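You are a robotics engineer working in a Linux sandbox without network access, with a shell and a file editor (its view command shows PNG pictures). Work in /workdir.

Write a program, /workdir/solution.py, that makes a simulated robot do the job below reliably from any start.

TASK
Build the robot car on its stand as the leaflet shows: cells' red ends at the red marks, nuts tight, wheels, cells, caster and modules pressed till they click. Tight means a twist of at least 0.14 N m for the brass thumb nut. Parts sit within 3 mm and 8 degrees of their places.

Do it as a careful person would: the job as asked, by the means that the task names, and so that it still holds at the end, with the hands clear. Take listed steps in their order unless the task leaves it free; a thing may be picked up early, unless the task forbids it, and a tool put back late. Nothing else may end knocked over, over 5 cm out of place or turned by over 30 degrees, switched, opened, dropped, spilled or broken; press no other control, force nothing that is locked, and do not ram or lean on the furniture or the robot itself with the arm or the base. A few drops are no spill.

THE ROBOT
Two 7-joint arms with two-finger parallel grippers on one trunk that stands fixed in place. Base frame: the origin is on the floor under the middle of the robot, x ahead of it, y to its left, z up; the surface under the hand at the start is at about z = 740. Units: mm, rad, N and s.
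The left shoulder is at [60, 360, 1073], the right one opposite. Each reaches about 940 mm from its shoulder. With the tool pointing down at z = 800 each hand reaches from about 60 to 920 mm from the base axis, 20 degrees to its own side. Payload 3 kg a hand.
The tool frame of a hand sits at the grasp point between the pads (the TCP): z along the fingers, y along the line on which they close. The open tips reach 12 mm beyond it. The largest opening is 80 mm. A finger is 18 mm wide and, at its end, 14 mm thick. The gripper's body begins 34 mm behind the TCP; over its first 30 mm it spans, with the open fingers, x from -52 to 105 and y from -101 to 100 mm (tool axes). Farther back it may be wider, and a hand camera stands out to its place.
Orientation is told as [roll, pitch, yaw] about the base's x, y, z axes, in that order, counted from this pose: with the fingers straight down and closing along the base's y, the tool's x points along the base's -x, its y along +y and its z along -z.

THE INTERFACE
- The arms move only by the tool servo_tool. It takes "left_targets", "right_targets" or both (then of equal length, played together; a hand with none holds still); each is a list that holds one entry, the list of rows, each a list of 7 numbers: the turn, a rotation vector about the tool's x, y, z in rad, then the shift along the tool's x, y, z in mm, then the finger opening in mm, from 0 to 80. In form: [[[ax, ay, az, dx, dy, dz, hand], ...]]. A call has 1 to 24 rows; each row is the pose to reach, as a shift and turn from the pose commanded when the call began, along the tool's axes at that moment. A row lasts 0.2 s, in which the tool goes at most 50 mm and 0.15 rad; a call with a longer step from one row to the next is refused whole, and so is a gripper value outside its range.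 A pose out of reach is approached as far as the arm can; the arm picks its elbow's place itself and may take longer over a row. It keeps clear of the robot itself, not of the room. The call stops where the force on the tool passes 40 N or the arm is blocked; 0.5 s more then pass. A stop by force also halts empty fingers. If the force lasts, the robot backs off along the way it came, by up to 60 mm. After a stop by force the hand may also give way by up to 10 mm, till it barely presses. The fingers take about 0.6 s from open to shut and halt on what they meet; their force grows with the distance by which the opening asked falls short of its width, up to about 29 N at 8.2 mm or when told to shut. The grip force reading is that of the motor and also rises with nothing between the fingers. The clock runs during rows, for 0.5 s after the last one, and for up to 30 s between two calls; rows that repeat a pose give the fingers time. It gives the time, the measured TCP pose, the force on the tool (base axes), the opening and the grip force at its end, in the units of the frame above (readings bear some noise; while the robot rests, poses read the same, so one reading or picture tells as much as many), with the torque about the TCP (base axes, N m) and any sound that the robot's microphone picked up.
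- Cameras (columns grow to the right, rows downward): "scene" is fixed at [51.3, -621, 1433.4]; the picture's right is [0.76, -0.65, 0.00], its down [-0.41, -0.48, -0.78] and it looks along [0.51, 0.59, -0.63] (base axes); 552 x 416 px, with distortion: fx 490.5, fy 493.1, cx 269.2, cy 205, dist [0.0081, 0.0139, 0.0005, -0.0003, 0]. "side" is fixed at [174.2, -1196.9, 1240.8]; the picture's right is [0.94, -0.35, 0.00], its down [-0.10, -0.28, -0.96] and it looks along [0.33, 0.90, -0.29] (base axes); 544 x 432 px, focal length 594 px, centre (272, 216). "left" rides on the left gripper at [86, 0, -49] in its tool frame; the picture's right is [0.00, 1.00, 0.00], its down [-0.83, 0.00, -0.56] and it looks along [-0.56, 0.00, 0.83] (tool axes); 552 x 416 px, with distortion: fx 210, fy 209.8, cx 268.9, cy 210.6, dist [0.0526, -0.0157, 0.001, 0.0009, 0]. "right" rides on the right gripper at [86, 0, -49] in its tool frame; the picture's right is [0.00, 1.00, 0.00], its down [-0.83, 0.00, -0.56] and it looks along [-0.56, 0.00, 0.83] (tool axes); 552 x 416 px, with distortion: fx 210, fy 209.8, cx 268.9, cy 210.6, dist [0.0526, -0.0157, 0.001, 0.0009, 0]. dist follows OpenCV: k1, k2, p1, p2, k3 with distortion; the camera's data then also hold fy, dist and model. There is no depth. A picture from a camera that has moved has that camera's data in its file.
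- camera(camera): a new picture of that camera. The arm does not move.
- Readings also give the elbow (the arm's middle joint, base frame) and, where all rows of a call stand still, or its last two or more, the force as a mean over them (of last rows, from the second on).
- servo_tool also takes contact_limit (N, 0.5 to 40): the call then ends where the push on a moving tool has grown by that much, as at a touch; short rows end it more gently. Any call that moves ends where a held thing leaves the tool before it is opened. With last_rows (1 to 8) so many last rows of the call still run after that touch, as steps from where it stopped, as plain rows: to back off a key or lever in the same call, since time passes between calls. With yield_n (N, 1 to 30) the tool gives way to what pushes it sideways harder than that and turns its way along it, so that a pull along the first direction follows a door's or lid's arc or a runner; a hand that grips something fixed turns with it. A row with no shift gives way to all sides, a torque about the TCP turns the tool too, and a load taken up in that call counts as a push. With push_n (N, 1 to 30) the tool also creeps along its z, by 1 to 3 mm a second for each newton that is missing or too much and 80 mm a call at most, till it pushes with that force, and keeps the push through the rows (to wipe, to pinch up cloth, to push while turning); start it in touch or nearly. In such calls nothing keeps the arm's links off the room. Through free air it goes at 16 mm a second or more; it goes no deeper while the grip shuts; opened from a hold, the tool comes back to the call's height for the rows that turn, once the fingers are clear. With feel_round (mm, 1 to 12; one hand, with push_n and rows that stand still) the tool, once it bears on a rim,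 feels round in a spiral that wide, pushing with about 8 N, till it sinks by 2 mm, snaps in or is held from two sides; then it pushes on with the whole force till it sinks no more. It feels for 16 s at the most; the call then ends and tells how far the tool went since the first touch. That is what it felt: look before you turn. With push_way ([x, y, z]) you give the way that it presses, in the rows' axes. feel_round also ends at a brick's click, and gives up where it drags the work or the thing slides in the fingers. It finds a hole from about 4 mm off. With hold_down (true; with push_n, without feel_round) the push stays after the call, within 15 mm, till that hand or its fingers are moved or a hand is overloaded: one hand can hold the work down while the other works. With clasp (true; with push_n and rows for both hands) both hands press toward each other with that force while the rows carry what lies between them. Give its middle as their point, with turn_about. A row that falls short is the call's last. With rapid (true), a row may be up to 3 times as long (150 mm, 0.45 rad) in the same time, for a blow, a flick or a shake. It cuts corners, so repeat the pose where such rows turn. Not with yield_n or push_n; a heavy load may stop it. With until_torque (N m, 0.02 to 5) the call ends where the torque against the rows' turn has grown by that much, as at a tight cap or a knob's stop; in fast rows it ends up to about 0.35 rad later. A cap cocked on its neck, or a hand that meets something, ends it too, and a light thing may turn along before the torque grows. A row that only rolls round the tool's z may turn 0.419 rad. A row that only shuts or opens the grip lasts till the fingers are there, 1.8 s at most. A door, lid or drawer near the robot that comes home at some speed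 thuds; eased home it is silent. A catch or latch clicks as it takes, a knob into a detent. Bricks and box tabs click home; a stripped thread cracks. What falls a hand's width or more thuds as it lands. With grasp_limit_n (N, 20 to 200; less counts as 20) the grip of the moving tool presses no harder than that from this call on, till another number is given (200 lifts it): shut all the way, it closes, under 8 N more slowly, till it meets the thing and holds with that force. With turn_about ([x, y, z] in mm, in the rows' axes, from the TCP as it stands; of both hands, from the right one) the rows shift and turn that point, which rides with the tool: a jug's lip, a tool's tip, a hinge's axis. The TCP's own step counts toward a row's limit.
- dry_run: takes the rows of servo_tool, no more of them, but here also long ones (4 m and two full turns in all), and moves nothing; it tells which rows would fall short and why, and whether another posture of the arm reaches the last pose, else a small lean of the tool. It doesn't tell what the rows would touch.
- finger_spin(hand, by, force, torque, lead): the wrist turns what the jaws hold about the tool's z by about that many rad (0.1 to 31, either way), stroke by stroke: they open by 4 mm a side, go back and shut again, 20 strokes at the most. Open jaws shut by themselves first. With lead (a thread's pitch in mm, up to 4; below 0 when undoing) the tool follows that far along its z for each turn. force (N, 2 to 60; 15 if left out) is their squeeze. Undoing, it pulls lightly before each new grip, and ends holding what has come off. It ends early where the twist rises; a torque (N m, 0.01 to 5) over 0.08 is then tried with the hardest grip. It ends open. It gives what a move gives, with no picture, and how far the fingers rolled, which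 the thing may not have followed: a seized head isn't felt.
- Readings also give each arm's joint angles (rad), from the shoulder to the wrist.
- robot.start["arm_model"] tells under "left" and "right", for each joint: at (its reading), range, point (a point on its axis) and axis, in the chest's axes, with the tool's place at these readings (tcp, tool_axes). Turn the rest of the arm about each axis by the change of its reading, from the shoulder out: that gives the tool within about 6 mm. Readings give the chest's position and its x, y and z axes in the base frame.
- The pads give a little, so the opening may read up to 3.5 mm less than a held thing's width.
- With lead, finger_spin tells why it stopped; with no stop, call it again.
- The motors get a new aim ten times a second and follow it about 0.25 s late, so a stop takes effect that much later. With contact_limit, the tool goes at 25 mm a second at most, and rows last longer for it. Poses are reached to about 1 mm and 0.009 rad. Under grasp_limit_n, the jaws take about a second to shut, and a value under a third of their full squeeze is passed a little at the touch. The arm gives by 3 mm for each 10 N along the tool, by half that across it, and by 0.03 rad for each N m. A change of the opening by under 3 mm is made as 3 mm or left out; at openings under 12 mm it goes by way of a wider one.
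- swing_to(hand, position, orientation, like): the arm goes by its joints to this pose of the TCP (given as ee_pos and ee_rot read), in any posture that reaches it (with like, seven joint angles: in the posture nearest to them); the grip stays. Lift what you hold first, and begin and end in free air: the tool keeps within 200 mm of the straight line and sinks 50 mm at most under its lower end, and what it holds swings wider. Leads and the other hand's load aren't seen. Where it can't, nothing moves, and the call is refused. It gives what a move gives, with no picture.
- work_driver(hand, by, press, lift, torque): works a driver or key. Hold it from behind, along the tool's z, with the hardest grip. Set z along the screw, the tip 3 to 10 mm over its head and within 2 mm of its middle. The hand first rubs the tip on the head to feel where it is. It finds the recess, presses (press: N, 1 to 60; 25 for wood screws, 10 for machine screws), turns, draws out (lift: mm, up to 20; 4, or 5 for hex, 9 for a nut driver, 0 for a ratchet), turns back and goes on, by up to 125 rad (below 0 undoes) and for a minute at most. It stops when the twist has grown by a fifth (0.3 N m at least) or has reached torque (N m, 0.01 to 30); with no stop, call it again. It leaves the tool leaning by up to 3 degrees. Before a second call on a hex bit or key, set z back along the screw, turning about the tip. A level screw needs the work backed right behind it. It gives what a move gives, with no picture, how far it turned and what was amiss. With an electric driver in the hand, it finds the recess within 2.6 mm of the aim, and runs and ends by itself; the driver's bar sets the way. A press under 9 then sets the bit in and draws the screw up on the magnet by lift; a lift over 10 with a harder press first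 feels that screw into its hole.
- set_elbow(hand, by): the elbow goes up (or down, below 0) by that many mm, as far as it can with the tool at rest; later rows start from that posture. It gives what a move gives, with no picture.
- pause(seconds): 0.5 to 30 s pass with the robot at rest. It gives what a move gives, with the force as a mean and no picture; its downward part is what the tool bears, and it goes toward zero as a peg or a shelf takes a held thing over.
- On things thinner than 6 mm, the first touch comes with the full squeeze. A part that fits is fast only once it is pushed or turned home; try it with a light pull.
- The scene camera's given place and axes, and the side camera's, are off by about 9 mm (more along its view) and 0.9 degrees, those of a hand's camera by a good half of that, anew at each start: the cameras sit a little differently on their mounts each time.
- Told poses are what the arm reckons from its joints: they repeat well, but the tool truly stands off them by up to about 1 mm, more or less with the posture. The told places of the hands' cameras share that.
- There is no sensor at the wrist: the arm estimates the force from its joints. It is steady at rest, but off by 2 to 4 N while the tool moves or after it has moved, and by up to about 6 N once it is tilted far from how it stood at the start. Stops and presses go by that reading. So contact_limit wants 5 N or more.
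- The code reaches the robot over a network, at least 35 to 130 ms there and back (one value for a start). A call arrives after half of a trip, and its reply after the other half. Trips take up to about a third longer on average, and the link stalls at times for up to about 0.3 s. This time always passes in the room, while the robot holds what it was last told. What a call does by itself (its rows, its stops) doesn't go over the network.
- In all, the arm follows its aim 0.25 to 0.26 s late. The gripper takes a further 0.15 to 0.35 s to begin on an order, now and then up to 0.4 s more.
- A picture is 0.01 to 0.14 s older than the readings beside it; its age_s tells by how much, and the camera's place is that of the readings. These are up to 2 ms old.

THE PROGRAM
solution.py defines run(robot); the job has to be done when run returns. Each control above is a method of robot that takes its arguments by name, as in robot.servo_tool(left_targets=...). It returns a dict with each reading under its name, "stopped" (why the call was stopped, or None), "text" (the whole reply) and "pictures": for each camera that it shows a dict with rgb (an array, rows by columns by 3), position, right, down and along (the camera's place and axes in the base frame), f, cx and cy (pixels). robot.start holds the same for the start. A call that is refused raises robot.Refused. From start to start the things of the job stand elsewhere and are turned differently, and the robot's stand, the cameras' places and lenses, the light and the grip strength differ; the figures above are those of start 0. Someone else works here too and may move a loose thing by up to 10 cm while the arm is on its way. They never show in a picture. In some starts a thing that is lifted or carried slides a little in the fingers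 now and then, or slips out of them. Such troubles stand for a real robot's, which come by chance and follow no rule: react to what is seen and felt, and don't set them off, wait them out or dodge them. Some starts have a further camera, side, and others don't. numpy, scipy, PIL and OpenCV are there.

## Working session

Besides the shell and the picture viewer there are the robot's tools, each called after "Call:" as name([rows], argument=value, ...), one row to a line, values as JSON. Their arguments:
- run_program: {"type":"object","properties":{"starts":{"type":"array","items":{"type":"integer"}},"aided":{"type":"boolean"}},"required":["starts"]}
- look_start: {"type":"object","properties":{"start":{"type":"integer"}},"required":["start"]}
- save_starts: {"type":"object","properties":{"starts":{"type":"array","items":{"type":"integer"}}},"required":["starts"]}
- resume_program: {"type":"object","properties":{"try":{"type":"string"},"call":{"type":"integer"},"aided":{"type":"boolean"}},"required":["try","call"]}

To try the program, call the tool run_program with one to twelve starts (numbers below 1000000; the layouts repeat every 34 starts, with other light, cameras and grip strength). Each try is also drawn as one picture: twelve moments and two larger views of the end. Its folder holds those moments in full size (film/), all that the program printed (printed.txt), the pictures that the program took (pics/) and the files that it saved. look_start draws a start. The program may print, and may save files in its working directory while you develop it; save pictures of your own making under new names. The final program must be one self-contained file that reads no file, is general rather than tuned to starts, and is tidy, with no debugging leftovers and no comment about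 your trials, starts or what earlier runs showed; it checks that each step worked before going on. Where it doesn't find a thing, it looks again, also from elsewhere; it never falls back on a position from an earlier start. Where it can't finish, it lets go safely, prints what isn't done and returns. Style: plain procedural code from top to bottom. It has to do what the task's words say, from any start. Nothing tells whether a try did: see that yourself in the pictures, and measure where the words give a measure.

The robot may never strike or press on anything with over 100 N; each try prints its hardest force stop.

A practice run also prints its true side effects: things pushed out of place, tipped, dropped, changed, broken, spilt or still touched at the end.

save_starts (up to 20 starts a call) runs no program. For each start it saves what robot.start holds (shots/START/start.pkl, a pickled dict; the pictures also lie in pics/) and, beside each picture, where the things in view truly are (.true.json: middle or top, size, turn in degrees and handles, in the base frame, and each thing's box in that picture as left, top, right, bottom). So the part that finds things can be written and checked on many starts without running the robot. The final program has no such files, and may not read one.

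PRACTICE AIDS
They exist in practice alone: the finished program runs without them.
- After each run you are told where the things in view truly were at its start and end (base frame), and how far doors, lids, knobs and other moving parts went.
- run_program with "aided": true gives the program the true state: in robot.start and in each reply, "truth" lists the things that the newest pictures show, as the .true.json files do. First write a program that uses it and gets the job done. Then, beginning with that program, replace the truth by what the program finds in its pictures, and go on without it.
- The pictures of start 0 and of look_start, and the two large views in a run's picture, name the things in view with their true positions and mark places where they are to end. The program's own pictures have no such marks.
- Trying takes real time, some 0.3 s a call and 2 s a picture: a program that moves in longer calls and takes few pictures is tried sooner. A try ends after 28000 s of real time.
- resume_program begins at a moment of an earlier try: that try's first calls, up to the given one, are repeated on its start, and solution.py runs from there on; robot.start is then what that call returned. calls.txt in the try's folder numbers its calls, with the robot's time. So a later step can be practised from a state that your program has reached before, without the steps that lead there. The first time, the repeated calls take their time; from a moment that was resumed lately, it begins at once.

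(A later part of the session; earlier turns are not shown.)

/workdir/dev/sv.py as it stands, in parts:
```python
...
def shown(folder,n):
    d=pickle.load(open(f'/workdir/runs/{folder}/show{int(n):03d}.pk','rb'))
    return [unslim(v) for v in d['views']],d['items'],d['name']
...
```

```bash
cd /workdir; cat src/d_find.py
```

```text
# ---------------------------------------------------------------- the hand cameras

DESIGN_MOUNT = frame((86, 0, -49), np.array([[0, -0.8268, -0.5625], [1, 0, 0], [0, -0.5625, 0.8268]]))


def view_of(picture, tool, mount, opening):
    """A picture with its camera's pose and the fingers that stand in it."""
    lens = lens_of(picture)
    rgb = picture["rgb"].astype(np.float32)
    free = np.ones(rgb.shape[:2], bool)
    free[int(project(lens, carry(inverse(mount), (18, 0, -37)))[0, 1]):] = False
    return {"lens": lens, "rgb": rgb, "camera": tool @ mount, "open": free, "hand": [(finger_models(round(opening, 1)), inverse(mount))]}


def pad_spots(dark):
    """The middles of the two largest dark patches, left one first."""
    dark = cv2.morphologyEx(dark.astype(np.uint8), cv2.MORPH_OPEN, np.ones((7, 7), np.uint8))
    _, _, stats, middles = cv2.connectedComponentsWithStats(dark)
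    return np.array(sorted(middles[1 + np.argsort(-stats[1:, 4])[:2]].tolist()))


def mount_from(pictures, opening):
    """Where the camera truly sits on the hand, from the open fingers in several pictures."""
    lens, fingers = lens_of(pictures[0]), finger_models(opening)
    window = np.array([90, 235, 450, 375])
    grey = crop(np.max([picture["rgb"].mean(2) for picture in pictures], 0), window)
    seen = pad_spots(grey < (2 * np.percentile(grey, 1.5) + np.median(grey)) / 3)
    pose = inverse(DESIGN_MOUNT)
    for _ in range(3 if len(seen) == 2 else 0):
        drawing = draw(lens, [(fingers, pose)], window, 1)
        drawn = pad_spots(drawing["colours"][drawing["label"][0], 0] < 0.5)
        scale = length(drawn[1] - drawn[0]) / length(seen[1] - seen[0])
        spots = [(spots.mean(0) + window[:2] - lens["matrix"][:2, 2]) / lens["matrix"][0, 0] for spots in (seen, drawn)]
        pose = frame(pose[2, 3] * np.r_[spots[0] * scale - spots[1], scale - 1]) @ pose
    views = [dict(view_of(picture, pose, inverse(pose), opening), hand=[]) for picture in pictures]
    pose, agreement = fit(fingers, pose, views, (6, 6, 6, 0.5, 0.5, 0.5), (2.5, 2, 1.6, 1.3, 1, 1))
    return inverse(pose), agreement


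# ---------------------------------------------------------------- finding things in a picture

def likeness(view, colour):
    """How much each pixel looks like a colour, from 0 to 1."""
    if "hsv" not in view:
        rgb = view["rgb"] + 1
        small = cv2.resize(rgb, None, fx=0.125, fy=0.125, interpolation=cv2.INTER_AREA)
        steep = cv2.resize(np.tensordot(view["camera"][2, :3], view["lens"]["rays"][:, 0], 1), small.shape[1::-1])
        warmth = small[..., 0] / small[..., 2]
        table = np.median(small[(steep <= np.percentile(steep, 60)) & (warmth >= min(1, np.percentile(warmth, 30)))], 0)
        tint = small / table / (small / table).mean(2, keepdims=True)
        plain = (np.abs(tint - 1).max(2, keepdims=True) < 0.045).astype(np.float32)
        local = (blur(small * plain, 5) + 0.01 * table) / (blur(plain, 5)[..., None] + 0.01)
        view["hsv"] = cv2.cvtColor(rgb / cv2.resize(local, rgb.shape[1::-1]), cv2.COLOR_RGB2HSV).transpose(2, 0, 1)
    if colour not in view:
        hue, saturation, value = view["hsv"]
        own = cv2.cvtColor(np.float32([[colour]]), cv2.COLOR_RGB2HSV)[0, 0, 0]
        apart = np.abs((hue - own + 180) % 360 - 180)
        if colour == BLACK:
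            view[colour] = ramp(value, 0.7, 0.45) * ramp(saturation, 0.55, 0.35)
        elif colour == GREY:
            view[colour] = ramp(saturation, 0.4, 0.25)
        elif colour in (WHITE, SILVER, CREAM):
            view[colour] = ramp(apart, 60, 30) * ramp(saturation, 0.03, 0.08) * ramp(saturation, 0.35, 0.22) * ramp(value, 0.45, 0.7)
        else:
            width = 6 if 10 < own < 60 else 11
            view[colour] = ramp(apart, 2 * width, width * 0.7) * ramp(saturation, 0.18, 0.42) * ramp(value, 0.15, 0.3)
    return view[colour]


def grain_of(image, floor):
    """The direction of the edges in an image, as doubled angles that fade where an edge is faint."""
    across, down = slopes_of(blur(image, 1.0))
    xx, yy, xy = ((a * b) @ np.ones(image.shape[2], np.float32) for a, b in ((across, across), (down, down), (across, down)))
    return np.dstack([xx - yy, 2 * xy]) / (xx + yy + floor ** 2)[..., None]


def grain_in(view):
    if "grain" not in view:
        view["grain"] = blur(grain_of(np.log(view["rgb"] + 25), 0.03), 0.7)
    return view["grain"]


def on_plane(view, pixel, height):
    """Where the ray through a pixel meets a level plane."""
    flat = cv2.undistortPoints(np.float32([[pixel]]), view["lens"]["matrix"], view["lens"]["dist"])[0, 0]
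    ray = view["camera"][:3, :3] @ np.r_[flat, 1]
    return view["camera"][:3, 3] + ray * (height - view["camera"][2, 3]) / min(ray[2], -0.01)


def clear_of(view, things):
    """The pixels that neither the hand nor these things (model, pose) cover."""
    free = view["open"].copy()
    for model, pose in view["hand"] + [(model, inverse(view["camera"]) @ pose) for model, pose in things]:
        key = (id(model), pose.tobytes())
        if key not in view:
            window = window_of(view["lens"], carry(pose, corners_of(model)), 10)
            taken = draw(view["lens"], [(model, pose)], window, 1)["label"][0] > 0
            view[key] = window, taken.size and cv2.dilate(taken.astype(np.uint8), np.ones((5, 5), np.uint8)) == 0
        crop(free, view[key][0])[:] &= view[key][1] != 0
    return free


def match(view, free, kind, pose, reach):
    """Slides a model's outline and colours over the free pixels. Gives the best score and the pose there."""
    lens, model = view["lens"], MODELS[kind]
    in_camera = inverse(view["camera"]) @ pose
    window = window_of(lens, carry(in_camera, corners_of(model)), 4)
    if min(window[2:] - window[:2]) < 10:
        return 0.0, pose
    drawing = draw(lens, [(model, in_camera)], window, 1)
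    label = drawing["label"][0]
    body = (label > 0).astype(np.float32)
    shades = drawing["colours"] * np.random.default_rng(0).uniform(0.85, 1.15, (len(drawing["colours"]), 1))
    grain = grain_of(np.dstack([np.log(shades[label]), body]).astype(np.float32), 0.15)
    ring = cv2.dilate(body, np.ones((9, 9), np.uint8)) - cv2.dilate(body, np.ones((3, 3), np.uint8))
    wide = np.clip(window + [-reach, -reach, reach, reach], 0, np.tile(lens["size"], 2))
    mask = crop(free, wide).astype(np.float32)
    scores = cv2.matchTemplate(crop(grain_in(view), wide) * mask[..., None], grain, cv2.TM_CCORR)
    scores /= np.linalg.norm(grain, axis=2).sum() + 10
    for colour in {part["colour"] for part in model}:
        area = (drawing["colours"] == np.float32(colour)).all(1)[label].astype(np.float32)
        weights = area * (0.35 / (body.sum() + 10) + 0.06 / (area.sum() + 20))
        if colour == KINDS[kind][0]:
            weights -= 0.35 * ring / (ring.sum() + 10)
        scores += cv2.matchTemplate(crop(likeness(view, colour), wide) * mask, weights, cv2.TM_CCORR)
    _, score, _, spot = cv2.minMaxLoc(scores)
    middle = carry(pose, middle_of(model))
    pixel = project(lens, carry(in_camera, middle_of(model)))[0] + spot + wide[:2] - window[:2]
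    return score, frame(on_plane(view, pixel, middle[2]) - middle) @ pose


def resting(kind, rest, place, yaw, floor):
    """The pose of a part that rests on a floor with its middle over a place."""
    pose = spin(Z, yaw) @ rest
    middle = carry(pose, middle_of(MODELS[kind]))
    return shift(place[0] - middle[0], place[1] - middle[1], floor - carry(pose, SKINS[kind])[:, 2].min()) @ pose


def radius_of(kind):
    return np.linalg.norm(SKINS[kind] - middle_of(MODELS[kind]), axis=1).max()


def spots_of(views, frees, feature, kind, allowed):
    """Places on the table where the views agree on a patch of some feature, of a kind's size. The clearest come first."""
    size = np.sqrt(np.prod(np.sort(np.ptp(SKINS[kind], axis=0))[1:]))
    maps, places = [], []
    for view, free in zip(views, frees):
        height = view["camera"][2, 3] - TABLE
        sigma = 0.125 * size * view["lens"]["matrix"][0, 0] / height
        small = cv2.resize((feature(view) * free).astype(np.float32), None, fx=0.5, fy=0.5, interpolation=cv2.INTER_AREA)
        maps.append(blur(small, sigma) - blur(small, 2 * sigma))
        peaks = np.argwhere((maps[-1] == cv2.dilate(maps[-1], np.ones((2 * int(sigma) + 3,) * 2, np.uint8))) & (maps[-1] > 0.03))
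        spots = [on_plane(view, 2.0 * peak[::-1] + 0.5, TABLE + 0.1 * size + 8) for peak in peaks]
        places += [spot for spot in spots if length(spot - view["camera"][:3, 3]) < 2.4 * height and allowed(spot)]
    support, weights = np.zeros(len(places)), np.full(len(places), 1e-9)
    for view, free, strength in zip(views, frees, maps if places else ()):
        points = carry(inverse(view["camera"]), places)
        pixels = project(view["lens"], points).astype(int)
        columns, rows = np.clip(pixels, 0, view["lens"]["size"] - 2).T
        weight = (pixels == np.c_[columns, rows]).all(1) * free[rows, columns] / (points ** 2).sum(1) ** 1.5
        support, weights = support + weight * strength[rows // 2, columns // 2], weights + weight
    return [places[k] for k in np.argsort(-support / weights)]


def places_of(views, frees, kind, allowed):
    """Where a part may lie: first where its own colour shows, then where there are any sharp edges."""
    places, apart = [], 0.5 * radius_of(kind) + 4
    for feature in (lambda view: likeness(view, KINDS[kind][0]), lambda view: np.linalg.norm(grain_in(view), axis=2)):
        most = len(places) + 7
        for place in spots_of(views, frees, feature, kind, allowed):
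            if len(places) < most and all(length(place - other) > apart for other in places):
                places.append(place)
                yield place


def guesses_at(view, free, kind, place, floor, expected):
    """The ways in which a part may lie near a place, the likeliest first: (score, oddness, pose)."""
    radius = radius_of(kind)
    reach = int((0.35 * radius + 7) * view["lens"]["matrix"][0, 0] / length(view["camera"][:3, 3] - place)) + 4
    guesses = []
    for rest, period, oddness in KINDS[kind][1]:
        oddness *= expected is None or tilt_between(kind, rest, expected) > 20
        for yaw in np.linspace(0, period, int(np.ceil(period / min(20, 400 / radius))), endpoint=False):
            score, pose = match(view, free, kind, resting(kind, rest, place, yaw, floor), reach)
            guesses.append((score - oddness, oddness, pose))
    return sorted(guesses, key=lambda guess: -guess[0])


def showing(view, free, kind, pose):
    """How well a view would show a part: the share of it on free pixels, and its size there in pixels a mm."""
    points = carry(inverse(view["camera"]) @ pose, SKINS[kind][::7])
    pixels = project(view["lens"], points).round().astype(int)
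    inside = ((pixels >= 3) & (pixels < view["lens"]["size"] - 3)).all(1) & (points[:, 2] > 10)
    return free[pixels[inside, 1], pixels[inside, 0]].sum() / len(points), view["lens"]["matrix"][0, 0] / length(points.mean(0))


def judge(kind, pose, views, frees):
    """Fits a guess to the first view and tries it on the others. Gives how well it agrees with them, and its pose."""
    lean = 8 if kind in ASKEW else 2
    pose, agreement = fit(MODELS[kind], pose, views[:1], (20, 20, 0.5, lean, lean, 30), (2.5, 2, 1.5, 1.2, 1))
    fits = [(pose, agreement)] + [fit(MODELS[kind], pose, [view], (3, 3, 3, 2, 2, 2), (2, 1.5, 1)) for view in views[1:]]
    return np.mean([agreement + match(view, free, kind, seen, 1)[0] for (seen, agreement), view, free in zip(fits, views, frees)]) / 2, pose


def best_views(kind, pose, views, frees):
    """Up to three views that show a part well, the best one first, and their free pixels."""
    shown = [showing(view, free, kind, pose) for view, free in zip(views, frees)]
    order = sorted(range(len(views)), key=lambda k: -shown[k][0] ** 2 * shown[k][1])
    chosen = [k for k in order[:3] if k == order[0] or shown[k][0] > 0.6 and shown[k][1] > 0.6 * shown[order[0]][1]]
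    return [views[k] for k in chosen], [frees[k] for k in chosen]


def search(kind, views, frees, allowed, floor_under, expected=None):
    """Looks for a thing of a kind, first as it is expected, then at all allowed places.

    Gives how well the best find agrees with the views, and its pose.
    """
    best, places = (0.0, None, []), places_of(views, frees, kind, allowed)
    if expected is not None:
        chosen, free = best_views(kind, expected, views, frees)
        quality, pose = judge(kind, match(chosen[0], free[0], kind, expected, 12)[1], chosen, free)
        best, places = (quality + 0.02, pose, chosen), itertools.chain([carry(expected, middle_of(MODELS[kind]))], places)
    for place in () if kind in UNMISTAKABLE and best[0] > 0.6 else places:
        floor = floor_under(kind, place)
        chosen, free = best_views(kind, resting(kind, KINDS[kind][1][0][0], place, 0, floor), views, frees)
        guesses, tried = guesses_at(chosen[0], free[0], kind, place, floor, expected), []
        for score, oddness, pose in guesses:
            promising = score > max(0.35, 0.8 * guesses[0][0], 0.6 * best[0]) and len(tried) < 4
            if promising and all(angle_between(kind, pose, other) > 35 for other in tried):
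                tried.append(pose)
                quality, pose = judge(kind, pose, chosen, free)
                best = max(best, (quality - oddness, pose, chosen), key=lambda find: find[0])
        if best[0] > 0.8:
            break
    quality, pose, chosen = best
    if len(chosen) > 1:
        pose = fit(MODELS[kind], pose, chosen, (8, 8, 3, 6, 6, 10) if kind in ASKEW else (8, 8, 1, 2, 2, 10), (2.5, 2, 1.5, 1.2, 1))[0]
    return quality, pose


def outline_in(view, model, pose, others, margin):
    """A window round a model, the pixels there that it would fill if it were alone, and those of them that nothing hides."""
    items = items_in(view, model, pose, others)
    window = window_of(view["lens"], carry(items[0][1], corners_of(items[0][0])), margin)
    alone, among = (draw(view["lens"], some, window, 1) for some in (items[:1], items))
    return window, alone["label"][0] > 0, (among["owners"][among["label"][0]] == 0) & crop(view["open"], window)


def in_sight(view, kind, pose, others):
    _, whole, shown = outline_in(view, MODELS[kind], pose, others, 1)
    return shown.sum() / (1 + whole.sum())


def rating(kind, pose, views, others):
    """How well a part in this pose agrees with the views that show it: its edges, its colours and any pixels that have changed."""
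    total = weight = 0.0
    for view in views:
        window, whole, shown = outline_in(view, MODELS[kind], pose, others, 20)
        share = ramp(shown.sum() / (1 + whole.sum()), 0.25, 0.8)
        agreement = fit(MODELS[kind], pose, [view], (1, 1, 1, 1, 1, 1), (1,), others)[1]
        score = (agreement + match(view, clear_of(view, []), kind, pose, 1)[0]) / 2
        if "changed" in view:
            changed = crop(view["changed"], window)
            score *= 0.5 + 0.7 * (shown & changed).sum() / (1 + (shown | changed).sum())
        total, weight = total + share * score, weight + share
    return total / max(1, weight)


def bulb_shown(view, pose, others):
    """How well a view bears out a lamp's bulb in this pose, from -1 to 1. It tells most where the bulb would cover the body."""
    body, bulb = MODELS["lamp"][:1], MODELS["lamp"][1:]
    window, whole, shown = outline_in(view, bulb, pose, [(body, pose), *others], 1)
    covering = draw(view["lens"], [(body, inverse(view["camera"]) @ pose)], window, 1)["label"][0] > 0
    signs = np.where(covering, 1 - 2 * crop(likeness(view, ORANGE), window), crop(likeness(view, CREAM), window))
    return (signs * shown).sum() / (1 + whole.sum())


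def changes(view, before):
    """The pixels that look otherwise than in an earlier view from the same place."""
    now, then = (blur(np.log(picture["rgb"] + 20), 1) for picture in (view, before))
    then += np.median(now - then, (0, 1))
    kernel = np.ones((5, 5), np.uint8)
    apart = np.maximum(now - cv2.dilate(then, kernel), cv2.erode(then, kernel) - now).max(2)
    return cv2.morphologyEx((apart > 0.15).astype(np.uint8), cv2.MORPH_OPEN, kernel[:3, :3]) > 0


@functools.cache
def attitudes(kind):
    """Ways for a part to lie or lean. A small one may have any side up."""
    radius, found = radius_of(kind), []
    sides = [LEVEL] if len(KINDS[kind][1]) == 1 else [LEVEL, OVER, ALONG_X, ALONG_Y, spin(X, 90), spin(Y, -90)]
    for tilt, axis, side in itertools.product((0, 22, -22, 45, -45), (X, Y), sides):
        if all(tilt_between(kind, spin(axis, tilt) @ side, other) > 8 for other in found):
            found.append(spin(axis, tilt) @ side)
    return [spin(Z, yaw) @ pose for pose in found for yaw in np.arange(0, 360, min(20, 600 / radius))]


def scene_in(view, things):
    """How near the known things (model, pose) are at each pixel, 0 where there is none, and their colour there."""
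    lens = view["lens"]
    scene = draw(lens, [(model, inverse(view["camera"]) @ pose) for model, pose in things], np.r_[0, 0, lens["size"]], 1)
    return scene["near"][0], scene["colours"][scene["label"][0]]


def unexplained(view, colour, colours):
    """How much each pixel looks like a colour that the known things don't have there."""
    own = (colours == np.float32(colour)).all(2).astype(np.uint8)
    return likeness(view, colour) * (cv2.dilate(own, np.ones((7, 7), np.uint8)) == 0)


def strays(view, kind, others):
    """Patches on or beside known things that have changed, or else have a part's colour where they should not: (strength, place)."""
    lens, (near, colours) = view["lens"], scene_in(view, others)
    odd = view["changed"] if "changed" in view else unexplained(view, KINDS[kind][0], colours)
    sigma = 0.3 * np.sort(np.ptp(SKINS[kind], axis=0))[1] * lens["matrix"][0, 0] / (view["camera"][2, 3] - TABLE - 20)
    patches = blur((odd * clear_of(view, [])).astype(np.float32), sigma)
    peaks = (patches == cv2.dilate(patches, np.ones((4 * int(sigma) + 3,) * 2, np.uint8))) & (patches > 0.12)
    for row, column in np.argwhere(peaks & (cv2.dilate(near, np.ones((61, 61), np.uint8)) > 0)):
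        height = carry(view["camera"], lens["rays"][:, 0, row, column] / near[row, column])[2] if near[row, column] else TABLE
        yield patches[row, column], on_plane(view, (column, row), height + 10)


def deck_guesses(views, others, last):
    """Poses, leaning in any way, in which the deck's dark sockets and pale plate would fall on such pixels.

    A swarm of poses round the last one is thinned out and bred anew, on ever sharper pictures.
    """
    points, random = SKINS["deck"], np.random.default_rng(0)
    rims = points[points[:, 2] > 8.9]
    plate = points[(np.abs(points[:, 2] - DECK) < 0.1) & (cKDTree(rims).query(points)[0] > 9)]
    marks = [rims[::len(rims) // 40], plate[::len(plate) // 50]]
    maps = [(unexplained(view, BLACK, scene_in(view, others)[1]) * clear_of(view, []),
             likeness(view, GREY) * (1 - likeness(view, BLACK))) for view in views]
    middle, spread = carry(last, points.mean(0)), np.array([110, 110, 35, 60, 28, 70])
    swarm = (*middle[:2], TABLE + 40, 0, 0, heading(last[:2, 0])) + spread * random.uniform(-1, 1, (15000, 6))
    for sigma in (6, 5, 4, 3, 2, 1.5):
        turns, scores = Rotation.from_euler("xyz", swarm[:, 3:], degrees=True).as_matrix(), 0
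        for k, spots in enumerate(marks):
            places = ((spots - points.mean(0)) @ turns.transpose(0, 2, 1) + swarm[:, None, :3]).reshape(-1, 3)
            for view, strengths in zip(views, maps):
                pixels = project(view["lens"], carry(inverse(view["camera"]), places)).astype(int)
                columns, rows = np.clip(pixels, -1, view["lens"]["size"]).T + 1
                shown = np.pad(blur(strengths[k].astype(np.float32), sigma), 1, constant_values=0.6 * k)[rows, columns]
                scores = scores + shown.reshape(len(swarm), -1).mean(1)
        order = np.argsort(-scores)
        order = order[np.sort(np.unique((swarm[order] / (spread * sigma / 25)).round(), axis=0, return_index=True)[1])[:100]]
        poses = [frame(swarm[k, :3], turns[k]) @ frame(-points.mean(0)) for k in order]
        swarm = np.repeat(swarm[order], 100, 0) + sigma * random.normal(0, (0.8, 0.8, 1, 1.2, 0.7, 0.6), (10000, 6))
    return [pose for k, pose in enumerate(poses) if all(gap_between("deck", pose, better) > 12 for better in poses[:k])][:3]


def buried(kind, pose, others):
    """The share of a part that would stick in other things or in the table."""
    points = carry(pose, SKINS[kind][::4])
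    depths = [depth_in(body, carry(inverse(place), points)) for model, place in others for body in model]
    return np.mean(np.min(depths + [points[:, 2] - TABLE], 0) < -2)


def judge_among(kind, pose, views, others):
    """Fits a guess to the first view, moves it along the line of sight till the others agree, and fits it to all."""
    pose = fit(MODELS[kind], pose, views[:1], (20, 20, 2, 20, 20, 30), (2.5, 2, 1.5, 1.2), others)[0]
    ray = carry(pose, middle_of(MODELS[kind])) - views[0]["camera"][:3, 3]
    poses = [frame(ray * along / length(ray)) @ pose for along in (0, *range(-24, 25, 4))]
    pose = max(poses, key=lambda pose: sum(match(view, clear_of(view, []), kind, pose, 1)[0] for view in views[1:]))
    pose = fit(MODELS[kind], pose, views, (6, 6, 6, 15, 15, 15), (2.5, 2, 1.5, 1.2, 1, 1), others)[0]
    return rating(kind, pose, views, others) - 2 * buried(kind, pose, others), pose


def best_of(finds):
    return max(finds, key=lambda find: find[0], default=(0.0, None))


def judge_near(kind, poses, views, others):
    """The best that becomes of some likely poses of a part among other things."""
    finds = []
    for pose in poses:
        close = fit(MODELS[kind], pose, views, (2, 2, 3, 3, 3, 3), (2, 1.5, 1.2, 1, 1), others)[0]
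        finds.append((0.03 + rating(kind, close, views, others), close))
        ranked = sorted(views, key=lambda view: -in_sight(view, kind, pose, others))
        finds.append(judge_among(kind, match(ranked[0], clear_of(ranked[0], []), kind, pose, 12)[1], ranked, others))
    return best_of(finds)


def search_among(kind, views, others, last, likely):
    """Looks for a part that lies on or against other things, round where it was last: first in some likely poses, then in any."""
    best, places, middle = judge_near(kind, likely, views, others), [], middle_of(MODELS[kind])
    if kind == "deck":
        return best_of([best] + [judge_among(kind, pose, views, others) for pose in deck_guesses(views, others, last)])
    patches = [(strength, place, view) for view in views for strength, place in strays(view, kind, others)
               if length(place[:2] - last[:2, 3]) < 220]
    for _, place, view in sorted(patches, key=lambda patch: -patch[0]):
        if best[0] > 0.85 or len(places) == 3 or any(length(place - other) < 0.6 * radius_of(kind) for other in places):
            continue
        places.append(place)
        reach = int((0.5 * radius_of(kind) + 5) * view["lens"]["matrix"][0, 0] / length(view["camera"][:3, 3] - place))
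        free, tried = clear_of(view, []) & (blur(view.get("changed", view["open"]).astype(np.float32), 3) > 0.1), []
        guesses = [match(view, free, kind, frame(place - carry(pose, middle)) @ pose, reach) for pose in attitudes(kind)]
        for score, pose in sorted(guesses, key=lambda guess: -guess[0])[:80]:
            if score > max(0.35, 0.6 * best[0]) and len(tried) < 8 and all(angle_between(kind, pose, other) > 30 for other in tried):
                tried.append(pose)
                best = best_of([best, judge_among(kind, pose, [view] + [other for other in views if other is not view], others)])
    return best


def line_strength(views, frees, pose, start, end):
    """How clearly the views show an edge along a line."""
    total = 0.0
    for view, free in zip(views, frees):
        pixels = project(view["lens"], carry(inverse(view["camera"]) @ pose, np.linspace(start, end, 80)))
        way = np.gradient(pixels[:, 0] + 1j * pixels[:, 1])
        columns, rows = np.clip(pixels.round().astype(int), 0, view["lens"]["size"] - 1).T
        grain = grain_in(view)[rows, columns] @ [1, 1j]
        total -= np.mean((grain * np.exp(-2j * np.angle(way))).real * free[rows, columns] * (np.abs(pixels[:, 0] - columns) < 1))
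    return total


def find_leaflet(views, frees, car):
    """The leaflet leans behind the car: finds the line of its foot, then its two sides."""
    feet = np.array([[shift(car[0, 3] + x, car[1, 3], TABLE) @ spin(Z, yaw) for x in range(110, 200, 2)] for yaw in range(-6, 7)])
    strengths = np.array([[line_strength(views, frees, foot, (0, -200, 0), (0, 200, 0)) for foot in row] for row in feet])
    best = strengths.max(1).argmax()
    first = np.argmax(strengths[best] > 0.7 * strengths.max())
    foot = feet[best, first + strengths[best, first:first + 3].argmax()]
    edges = [((0, -212, 0), (0, 212, 0), 4), ((0, 212, 0), (60, 212, 104), 1), ((0, -212, 0), (60, -212, 104), 1)]
    return max((foot @ shift(y=y) for y in range(-150, 151, 2)),
               key=lambda pose: sum(weight * line_strength(views, frees, pose, start, end) for start, end, weight in edges))
```

```bash
cd /workdir; cat src/h_track.py; cat dev/sv.py
```

```text
# ---------------------------------------------------------------- keeping track of the things

COUNTS = {kind: 2 if kind in ("motor", "wheel", "cell", "lamp", "nut") else 1 for kind in KINDS}
STATIONS = [("right", 450, -130, 960, 0, 0), ("right", 450, -420, 960, 0, 0), ("right", 740, -420, 960, 0, 0),
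            ("right", 700, -130, 980, 0, 10), ("right", 580, 0, 980, 0, 10),
            ("left", 450, 280, 960, 0, 0), ("left", 700, 260, 980, 0, 10), ("left", 640, 250, 960, 70, 10), ("left", 500, 250, 960, 90, 10)]


def middle_at(thing):
    return carry(thing["pose"], middle_of(MODELS[thing["kind"]]))


def drawn(things):
    return [(MODELS[thing["kind"]], thing["pose"]) for thing in things
            if thing["kind"] != "board" and thing["state"] not in ("held", "lost")]


def neighbours(world, thing):
    """The other things that may hide a thing or touch its outline."""
    return drawn([other for other in world["things"] if other is not thing and length(middle_at(other) - middle_at(thing)) < 250])


def on_table(world, place):
    if "car" not in world:
        return 450 < place[0] < 900 and abs(place[1]) < 300
    x, y, _ = carry(inverse(world["car"]["pose"]), place)
    in_room = room_gaps(world, np.r_[place[:2], TABLE + 10][None])[0] > -5 and place[0] > 250 and y > -600
    return in_room and (abs(y) > 53 or abs(x + 24) > 88)


def nearest_rest(kind, pose):
    return min((rest for rest, _, _ in KINDS[kind][1]), key=lambda rest: tilt_between(kind, rest, pose))


def may_lean(thing):
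    """Whether a part's tilt has to be measured, because its way of resting does not tell it."""
    return thing["kind"] in ASKEW or tilt_between(thing["kind"], nearest_rest(thing["kind"], thing["pose"]), thing["pose"]) > 2


def settled(world, kind, pose):
    """A found pose, set to the way of resting that it is close to."""
    rest, middle = nearest_rest(kind, pose), carry(pose, middle_of(MODELS[kind]))
    floor = floor_at(world, kind, middle)
    if kind == "chassis":
        return frame(pose[:3, 3]) @ spin(Z, heading(pose[:2, 0]))
    tilt, lowest = tilt_between(kind, rest, pose), carry(pose, SKINS[kind])[:, 2].min()
    sunk = lowest < TABLE - 2 and tilt < 20 and kind not in ASKEW
    if not sunk and (tilt > max(7, 170 / radius_of(kind)) or abs(lowest - floor) > 3):
        return pose
    up = rest[2, :3]
    if kind in ROUND:
        axis, across = ROUND[kind], np.cross(pose[2, :3], ROUND[kind])
        up = (up @ axis) * axis + length(np.cross(up, axis)) * np.cross(axis, across) / length(across)
    pose = frame(turn=np.cross(pose[:3, :3] @ up, Z)) @ pose
    return resting(kind, pose, middle, 0, floor)


def find(world, kind, views, allowed, thing=None):
    """Looks for a part outside what the other known things cover. Gives how clearly the views show one, and its pose."""
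    frees = [clear_of(view, drawn([other for other in world["things"] if other is not thing])) for view in views]
    quality, pose = search(kind, views, frees, allowed, functools.partial(floor_at, world), thing and thing["pose"])
    log("find", kind, quality)
    return quality, None if pose is None else settled(world, kind, pose)


def enter(world, kind, pose, state):
    """Adds a thing to what is known."""
    world["things"].append({"kind": kind, "pose": pose, "state": state, "sure": True, "spots": [], "tries": 0, "vain hunts": 0,
                            "setbacks": 0, "clicks": np.inf, "tight": False})
    return world["things"][-1]


def note_board(world, deck):
    """The wooden board lies under the deck where that is first found."""
    if "board" not in world:
        world["board"] = enter(world, "board", deck, "fixed")


def take_stock(world, views):
    """Finds the chassis, the leaflet and then the parts, as far as the views show them."""
    for kind, count in COUNTS.items():
        for _ in range(count):
            quality, pose = find(world, kind, views, functools.partial(on_table, world))
            if kind == "chassis":
                if quality < 0.55:
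                    return
                world["car"], world["seated"] = enter(world, kind, pose, "fitted"), [pose]
                world["leaflet"] = find_leaflet(views, [clear_of(view, drawn(world["things"])) for view in views], pose)
            elif quality < 0.55:
                enter(world, kind, world["car"]["pose"] @ shift(-20, 300 if kind in ("deck", "cell", "caster") else -300), "lost")
            else:
                enter(world, kind, pose, "loose")
                if kind == "deck":
                    note_board(world, pose)


def survey(world, higher):
    """Looks the table over with both hands' cameras, and learns from the same pictures how these sit on the hands."""
    shots = {side: [] for side in world["arms"]}
    for side, x, y, z, yaw, pitch in STATIONS:
        arm = world["arms"][side]
        tool = shift(x, y, z + higher) @ spin(Z, yaw) @ spin(Y, pitch) @ frame(turn=DOWN)
        swing(world, arm, postures(world, arm, tool[None], cloud_of([]), 0)[1][0])
        shots[side].append((picture_from(world, arm), arm["tool"]))
    views = []
    for side, arm in world["arms"].items():
        arm["mount"] = mount_from([picture for picture, _ in shots[side]], arm["opening"])[0]
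        views += [view_of(picture, tool, arm["mount"], arm["opening"]) for picture, tool in shots[side]]
    take_stock(world, views)


def spot_again(world, thing, views, radius):
    """Looks for a loose part within a radius of where it was. It counts as lost if it isn't there."""
    kind, last, middle = thing["kind"], thing["pose"], middle_at(thing)
    finds = [] if on_car(world, thing) else [find(world, kind, views, lambda place: length((place - middle)[:2]) < radius, thing)]
    if best_of(finds)[0] < 0.6:
        finds.append(judge_near(kind, [last], views, neighbours(world, thing)))
        log("near", finds[-1][0])
    quality, pose = best_of(finds)
    if quality < 0.5:
        thing.update(state="lost", sure=False)
        return False
    if kind == "lamp":
        pose = min((pose @ turn for turn in LAMP_TURNS), key=lambda pose: angle_between(kind, pose, last))
    thing.update(pose=pose, state="loose", sure=thing["sure"] and gap_between(kind, pose, last) < 10)
    return True


def make_sure(world, thing):
    """Looks closely at a part if there is doubt how it lies. Only its bulb tells a lamp's ends and sides apart, so that has to show."""
    kind, views = thing["kind"], []
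    for _ in range(0 if thing["sure"] and kind != "lamp" else 3):
        axes = thing["pose"][:3, :3] * (kind == "lamp")
        views = look_at(world, middle_at(thing), 110 + radius_of(kind),
                        lambda way: 15 * abs(way @ axes[:, 2]) + 4 * max(0, -way @ axes[:, 0]) + 5 * way[2]
                        + 5 * sum(ramp(way @ view["camera"][:3, 2], 0.8, 1) for view in views)) + views
        if not views:
            break
        if not spot_again(world, thing, views[:2], 40):
            raise Surprise("it is not where it was")
        if kind != "lamp":
            break
        pose = refine(world, thing, views, (2, 2, 0.6, 1, 1, 4))[0]
        bulbs = np.array([np.mean([bulb_shown(view, pose @ turn, neighbours(world, thing)) for view in views]) for turn in LAMP_TURNS])
        thing["pose"] = pose @ LAMP_TURNS[bulbs.argmax()]
        log("closely", bulbs * 10)
        show(views, thing, [])
        if bulbs.max() > 0.1 + 1.5 * max(0, np.sort(bulbs)[-2]):
            break
    thing["sure"] = True


def fallen(world, thing):
    """The pose of a part that has dropped straight down from where it was last."""
    others = neighbours(world, thing)
    drops = (shift(z=-drop) @ thing["pose"] for drop in range(0, 400, 3))
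    return shift(z=4) @ next(pose for pose in drops if buried(thing["kind"], pose, others) > 0)


def look_for_change(world, thing):
    """Looks at the car again from where its seat was measured, for a part that has fallen onto it."""
    arm, joints, earlier, seat = thing["seen before"]
    set_fingers(world, arm, 80)
    swing(world, arm, joints)
    views = []
    for before in earlier:
        if has_room(world, arm, before["tool"], 80, cloud_without(world, None)):
            settle(world, arm, before["tool"])
            views.append(look(world, arm))
            views[-1]["changed"] = changes(views[-1], before)
    found = search_among(thing["kind"], views, drawn(world["things"]), thing["pose"], [seat, fallen(world, thing)])
    log("change", found[0], found[1])
    show(views + earlier, {"kind": thing["kind"], "pose": found[1]}, [])
    return found


def hunt(world, thing):
    """Goes over the car and the table from close by, outward from where a part was last seen, till it shows."""
    kind, last, car = thing["kind"], middle_at(thing), world["car"]["pose"][:3, 3]
    best = look_for_change(world, thing) if "seen before" in thing and length((last - car)[:2]) < 220 else (0.0, None)
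    table = [car + (x, y, -PLATE) for x in (-250, -70, 110) for y in range(-480, 481, 192)]
    stations = [(place, -Z) for place in [np.r_[last[:2], TABLE]] + sorted(table, key=lambda place: length(place - last))]
    stations[7:7] = [(car + (-24, 0, 0) - 50 * way, way) for way in (X, Y, -Y, -X)]
    for k, (place, way) in enumerate(stations):
        if best[0] > 0.68:
            break
        views = look_at(world, place, 200, lambda direction: 12 * (1 - direction @ way))
        if views:
            best = best_of([best, find(world, kind, views, functools.partial(on_table, world), thing)])
            if best[0] < 0.68 and (way[2] == 0 or k < 3) and length((last - car)[:2]) < 300:
                quality, pose = search_among(kind, views, drawn(world["things"]), thing["pose"], [])
                log("among", quality)
                best = best_of([best, (quality - 0.12, pose)])
            show(views, {"kind": kind, "pose": shift(*place) if best[1] is None else best[1]}, [])
    thing["vain hunts"] = (thing["vain hunts"] + 1) * (best[0] <= 0.68)
    if best[0] < 0.5 or thing["vain hunts"] > 2:
        raise Failure(f"the {kind} can't be found")
    thing.update(pose=settled(world, kind, best[1]), state="loose", sure=False)
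    if kind == "deck":
        note_board(world, thing["pose"])


def refine(world, thing, views, slack, sigmas=(1.5, 1.2, 1, 1)):
    """A thing's pose, fitted closely to the views, and how well it agrees with them."""
    ground = carry(thing["pose"], SKINS[thing["kind"]])[:, 2].min()
    return fit(MODELS[thing["kind"]], thing["pose"], views, slack, sigmas, neighbours(world, thing), ground=ground)


def is_gone(world, thing, view):
    """Whether a view shows that a thing is not where it is thought to be."""
    kind, pose, others = thing["kind"], thing["pose"], neighbours(world, thing)
    log("there", rating(kind, pose, [view], others), in_sight(view, kind, pose, others))
    return in_sight(view, kind, pose, others) > 0.7 and rating(kind, pose, [view], others) < 0.23


def move_car(world, change):
    for thing in world["things"]:
        if thing["state"] == "fitted":
            thing["pose"] = change @ thing["pose"]


def locate_host(world, host, views):
    """Measures where the car, which has some play on its stand, and the part that takes the next one are, as the working hand sees them."""
    base = world["done"].get("deck", world["car"])
    level = frame((*base["pose"][:2, 3], TABLE + PLATE + POST * (base["kind"] == "deck"))) @ spin(Z, heading(base["pose"][:2, 0]))
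    model, others = MODELS[base["kind"]], neighbours(world, base)
    pose, agreement = fit(model, base["pose"], views, (3, 3, 0.5, 0.06, 0.06, 1.5), (2, 1.5, 1.2, 1, 1), others, prior=level, ground=TABLE)
    leaning, better = fit(model, pose, views, (4, 4, 3, 3, 3, 3), (2.5, 2, 1.5, 1.2, 1, 1), others, ground=TABLE)
    if length(leaning[:2, 2]) > 0.025 and leaning[2, 3] > level[2, 3] + 0.7 and better > agreement + 0.03:
        log("ASKEW", better, np.degrees(leaning[:2, 2]))
        pose = leaning
    log("base", agreement, inverse(base["pose"]) @ pose, pose[:3, 3])
    move_car(world, pose @ inverse(base["pose"]))
    world["seated"] += [world["car"]["pose"]] * (pose is not leaning)
    if host is not base:
        host["pose"] = refine(world, host, views, (0.3, 0.3, 0.3, 0.4, 0.4, 0.4))[0]


def in_hand(arm, view, pose, slack=(2, 0.7, 2, 0.7, 6, 0.7), sigmas=(2.5, 2, 1.5, 1.2, 1, 1)):
    """The held part fitted to a view: its pose in the hand and how well it agrees."""
    kind = arm["load"]["kind"]
    seen, agreement = fit(MODELS[kind], pose, [dict(view, camera=arm["mount"], hand=view["hand"][:1])], slack, sigmas)
    return same_twin(kind, seen, pose), agreement


def locate_load(arm, view):
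    """Measures how the held part sits in the hand.

    One camera tells distance poorly, but with the same error each time, so slides are told against a picture taken at the grip.
    """
    load = arm["load"]
    seen, agreement = in_hand(arm, view, load["in hand"] @ inverse(load["gripped"]) @ load["first seen"])
    if agreement < load["first agreement"] - 0.1:
        slides = [shift(x, 0, z) @ spin(Y, turn) for x, z, turn in itertools.product((0, 3, -3), (0, 3, 6), (0, 10, -10))]
        seen, agreement = max((in_hand(arm, view, slide @ load["first seen"]) for slide in slides), key=lambda found: found[1])
    if agreement > load["first agreement"] + 0.2:
        load["first seen"] = load["gripped"]
    then, now = (project(view["lens"], carry(inverse(arm["mount"]) @ pose, SKINS[load["kind"]][::5]))
                 for pose in (load["first seen"], seen))
    pixels = np.linalg.norm(now - then, axis=1).mean()
    start = seen @ inverse(load["first seen"]) @ load["gripped"] if pixels > 2 else load["gripped"]
    load["in hand"] = in_hand(arm, view, start, (0.15, 0.7, 0.5, 0.7, 1.5, 0.7), (1.2, 1, 1))[0]
    log("load", agreement, "px", pixels, rel(load["kind"], seen, load["first seen"]), "tight", rel(load["kind"], load["in hand"], load["gripped"]))
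# sv.py folder n[:views] ... [-z zoom] [-m margin] [-raw]
from d0 import *
def unslim(v):
    M,dist=v['lens'];lens=lens_of({'f':M[0,0],'fy':M[1,1],'cx':M[0,2],'cy':M[1,2],'dist':dist,'rgb':v['rgb']})
    hand=[(MODELS[k] if k else finger_models(round(v['opening'],1)),p) for k,p in v['hand']]
    free=np.ones(v['rgb'].shape[:2],bool);free[int(project(lens,carry(v['hand'][0][1],(18,0,-37)))[0,1]):]=False
    return {'lens':lens,'rgb':v['rgb'].astype(np.float32),'camera':v['camera'],'hand':hand,'open':free,'opening':v['opening']}
def shown(folder,n):
    d=pickle.load(open(f'/workdir/runs/{folder}/show{int(n):03d}.pk','rb'))
    return [unslim(v) for v in d['views']],d['items'],d['name']
if __name__=='__main__':
    a=sys.argv[2:];z=3;m=14;raw=False;ims=[]
    if '-z' in a: i=a.index('-z');z=int(a[i+1]);del a[i:i+2]
    if '-m' in a: i=a.index('-m');m=int(a[i+1]);del a[i:i+2]
    if '-raw' in a: a.remove('-raw');raw=True
    for x in a:
        folder=sys.argv[1]
        if '/' in x: folder,x=x.split('/')
        n,_,sel=x.partition(':');vs,items,name=shown(folder,n)
        for k,v in enumerate(vs):
            if sel and str(k) not in sel: continue
            ims.append(overlay(v,[(MODELS[kk],p) for kk,p in items],z,m,text=f'{n}:{k} {name}',lines=not raw))
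    tile(ims,'s',1500)
```

```bash
cd /workdir; export OMP_NUM_THREADS=1 OPENBLAS_NUM_THREADS=1; ls runs/030_start84 | head -20; ls runs/030_start84/film; cd dev; python sv.py 030_start84 36 46 -z 2 -m 70
```

```text
calls.txt
film
film.png
log.txt
pics
printed.txt
show001.pk
show002.pk
show003.pk
show004.pk
show005.pk
show006.pk
show007.pk
show008.pk
show009.pk
show010.pk
show011.pk
show012.pk
show013.pk
show014.pk
00_0s.png
01_23s.png
02_106s.png
03_168s.png
04_240s.png
05_296s.png
06_390s.png
07_487s.png
08_605s.png
09_746s.png
10_976s.png
11_1197s.png
```

View /workdir/v/s.png

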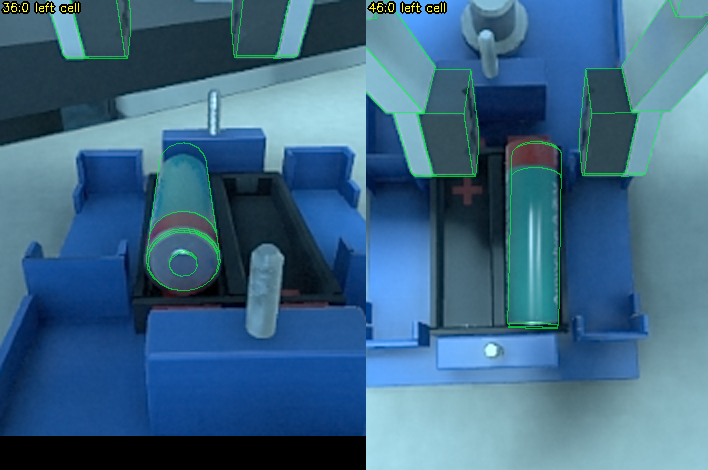

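```bash
cd /workdir; export OMP_NUM_THREADS=1 OPENBLAS_NUM_THREADS=1; ls runs/030_start84/show* | wc -l; grep -n "def show" -A14 dev/dbg.py | head -50; cd dev; python sv.py 030_start84 37 38 47 48 -z 2 -m 60
```

```text
52
22:def show(views, thing, others):
23-    D.n += 1; log('show', D.n)
24-    pickle.dump({'views': [slim(v) for v in views], 'items': [(thing['kind'], thing['pose'])] + [(kind_of(m), p) for m, p in others], 'name': D.name}, open(f'show{D.n:03d}.pk', 'wb'))
25:def show_load(views, arm):
26-    show([dict(v, camera=arm['mount'], hand=v['hand'][:1]) for v in views], {'kind': arm['load']['kind'], 'pose': arm['load']['in hand']}, [])
27-_view_of = view_of
28-def view_of(picture, tool, mount, opening): return dict(_view_of(picture, tool, mount, opening), opening=opening)
29-_take_stock = take_stock
30-def take_stock(world, views):
31-    D.n += 1; pickle.dump({'views': [slim(v) for v in views], 'items': [], 'name': 'stock'}, open(f'show{D.n:03d}.pk', 'wb'))
32-    _take_stock(world, views); log('stock', D.n, 'lost:', [t['kind'] for t in world['things'] if t['state'] == 'lost'])
33-class Stop(BaseException): pass
34-def checkpoint(world, step):
35-    D.name = step['name']; D.k += 1
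36-    log(f'=== {D.name} t={D.t:.0f} cpu={time.process_time() - D.cpu0:.0f} real={time.time() - D.real0:.0f}')
37-    [t.pop('seen before', None) for t in world['things']]; pickle.dump(({k: v for k, v in world.items() if k != 'robot'}, D.t, D.calls), open(f'world_{D.calls:04d}.pk', 'wb'))
38-    if CONFIG.get('until') == D.name: raise Stop()
39-class Spy:
```

View /workdir/v/s.png

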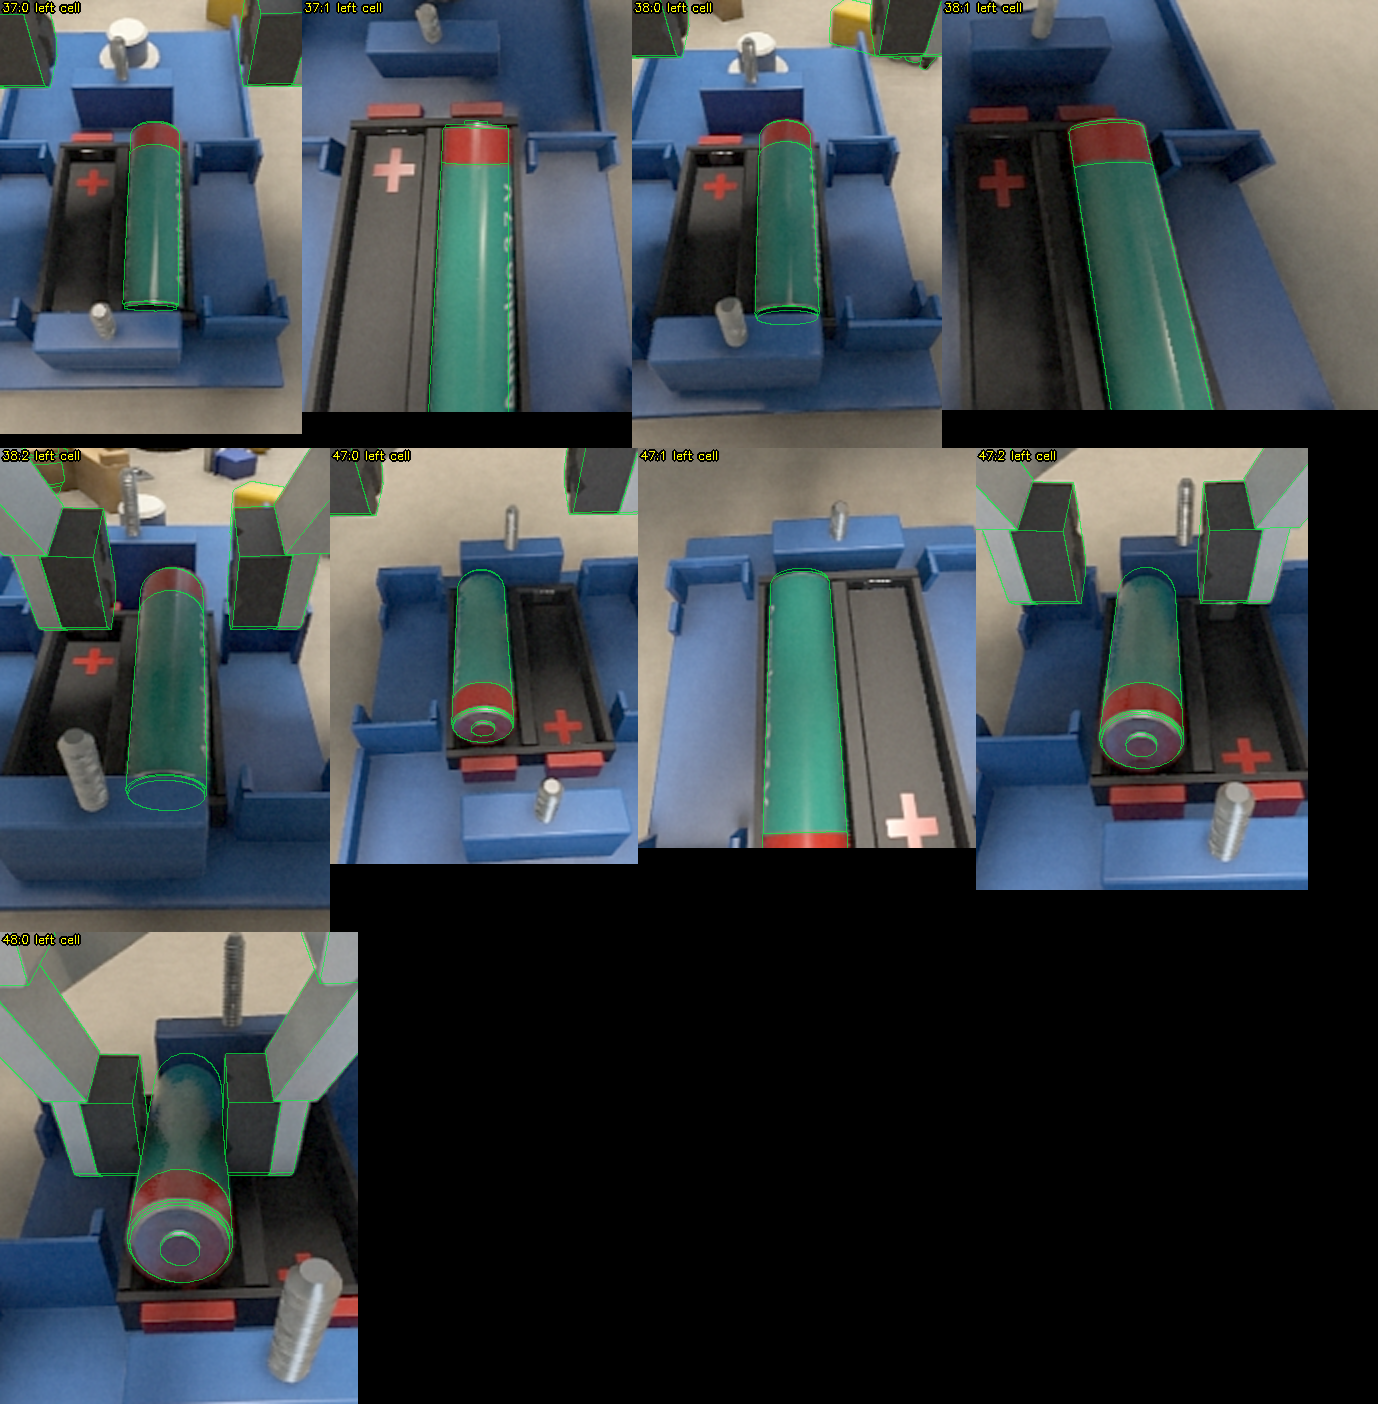

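```bash
cd /workdir; export OMP_NUM_THREADS=1 OPENBLAS_NUM_THREADS=1; ls -la --time-style=full-iso runs/030_start84/ | sed -n '1,200p' | awk '{print $5,$7,$9}' | tail -45; cd dev; python - <<'E'
from sv import *
for n in range(26,53):
    vs,items,name=shown('030_start84',n)
    print(n,name,len(vs),items[0][0],None if items[0][1] is None else items[0][1][:3,3].round(1),vs[0]['camera'][:3,3].round(0))
E
```

```text
1379166 20:15:30.569325300 show014.pk
1379166 20:15:48.570989436 show015.pk
1379166 20:16:07.231737393 show016.pk
1379166 20:16:22.504877145 show017.pk
1379166 20:16:38.474832740 show018.pk
1379166 20:17:00.078445712 show019.pk
1379166 20:17:22.209823531 show020.pk
1379166 20:17:35.462928881 show021.pk
1379166 20:17:46.548460310 show022.pk
1379158 20:18:17.455572346 show023.pk
2069136 20:18:55.880218800 show024.pk
689858 20:19:04.924883995 show025.pk
689858 20:19:20.670028011 show026.pk
2069813 20:19:26.302433189 show027.pk
2068969 20:20:44.733241467 show028.pk
689866 20:20:54.065164292 show029.pk
689866 20:21:06.116256142 show030.pk
2069992 20:21:14.167598850 show031.pk
2757764 20:23:47.985740390 show032.pk
2757764 20:25:02.929221013 show033.pk
2069991 20:25:29.109439309 show034.pk
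689866 20:25:38.636535003 show035.pk
689866 20:26:08.689929259 show036.pk
1379166 20:26:46.068125104 show037.pk
2068807 20:27:23.705303364 show038.pk
689866 20:27:33.356376467 show039.pk
689866 20:27:50.330223948 show040.pk
2069992 20:27:56.060614366 show041.pk
2757764 20:29:32.238130968 show042.pk
2757764 20:30:48.733871152 show043.pk
2069991 20:31:25.452197265 show044.pk
689866 20:31:34.205150616 show045.pk
689866 20:31:57.235286568 show046.pk
2068807 20:32:30.120573359 show047.pk
689866 20:32:39.284488654 show048.pk
689866 20:32:51.117362857 show049.pk
2069992 20:32:58.477947272 show050.pk
2757764 20:34:24.910381103 show051.pk
1379166 20:34:40.172783170 show052.pk
145383 20:06:13.326511179 solution.py
451831 20:35:50.060926390 texts.txt
8199 20:08:43.215853658 world_0031.pk
8352 20:17:49.108880798 world_0167.pk
10200 20:20:06.014786484 world_0233.pk
12840 20:35:43.266559398 world_0643.pk
26 caster 1 caster [-14.   -0.2  11.2] [ 89.  -1. -54.]
27 caster 3 chassis [776.1 -19.7 765.9] [684. -24. 949.]
28 left cell 3 cell [584.4 222.8 748.8] [657. 292. 854.]
29 left cell 1 cell [ 1.5  0.  10.6] [ 89.  -1. -54.]
30 left cell 1 cell [-1.4  0.4  9.6] [ 89.  -1. -54.]
31 left cell 3 chassis [776.3 -19.5 766.3] [683.  -8. 882.]
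32 left cell 4 cell [783.4  -6.2 780.1] [682.  -9. 882.]
33 left cell 4 cell [783.3  -6.3 780.2] [683.  -9. 882.]
34 left cell 3 cell [783.6  -6.5 780.1] [681.  -7. 881.]
35 left cell 1 cell [ 2.3  0.  13.2] [ 89.  -1. -54.]
36 left cell 1 cell [464.8  15.9 762.5] [558. -37. 838.]
37 left cell 2 cell [468.6  14.6 760.5] [390.  54. 878.]
38 left cell 3 cell [467.4  15.1 761. ] [388.  58. 861.]
39 left cell 1 cell [-1.4  0.  10. ] [ 82.  -4. -47.]
40 left cell 1 cell [-1.4 -0.2  9.5] [ 82.  -4. -47.]
41 left cell 3 chassis [775.2 -20.6 765.7] [858.  -5. 908.]
42 left cell 4 cell [782.7  -8.8 782.4] [858.  -6. 907.]
43 left cell 4 cell [782.8  -8.6 782.4] [857.  -4. 908.]
44 left cell 3 cell [783.   -9.1 781.8] [857.  -9. 926.]
45 left cell 1 cell [-2.   0.  12.8] [ 89.  -1. -54.]
46 left cell 1 cell [463.2  15.6 763.1] [433.  67. 905.]
47 left cell 3 cell [464.4  15.7 762.3] [504. -51. 883.]
48 left cell 1 cell [ 0.4  0.  10.1] [ 82.  -4. -47.]
49 left cell 1 cell [ 1.1 -0.  11. ] [ 82.  -4. -47.]
50 left cell 3 chassis [774.4 -20.6 767.6] [695. -11. 887.]
51 left cell 4 cell [784.3 -10.5 782.6] [695. -11. 888.]
52 left cell 2 cell [782.8  -9.3 783.2] [777. -19. 940.]
```

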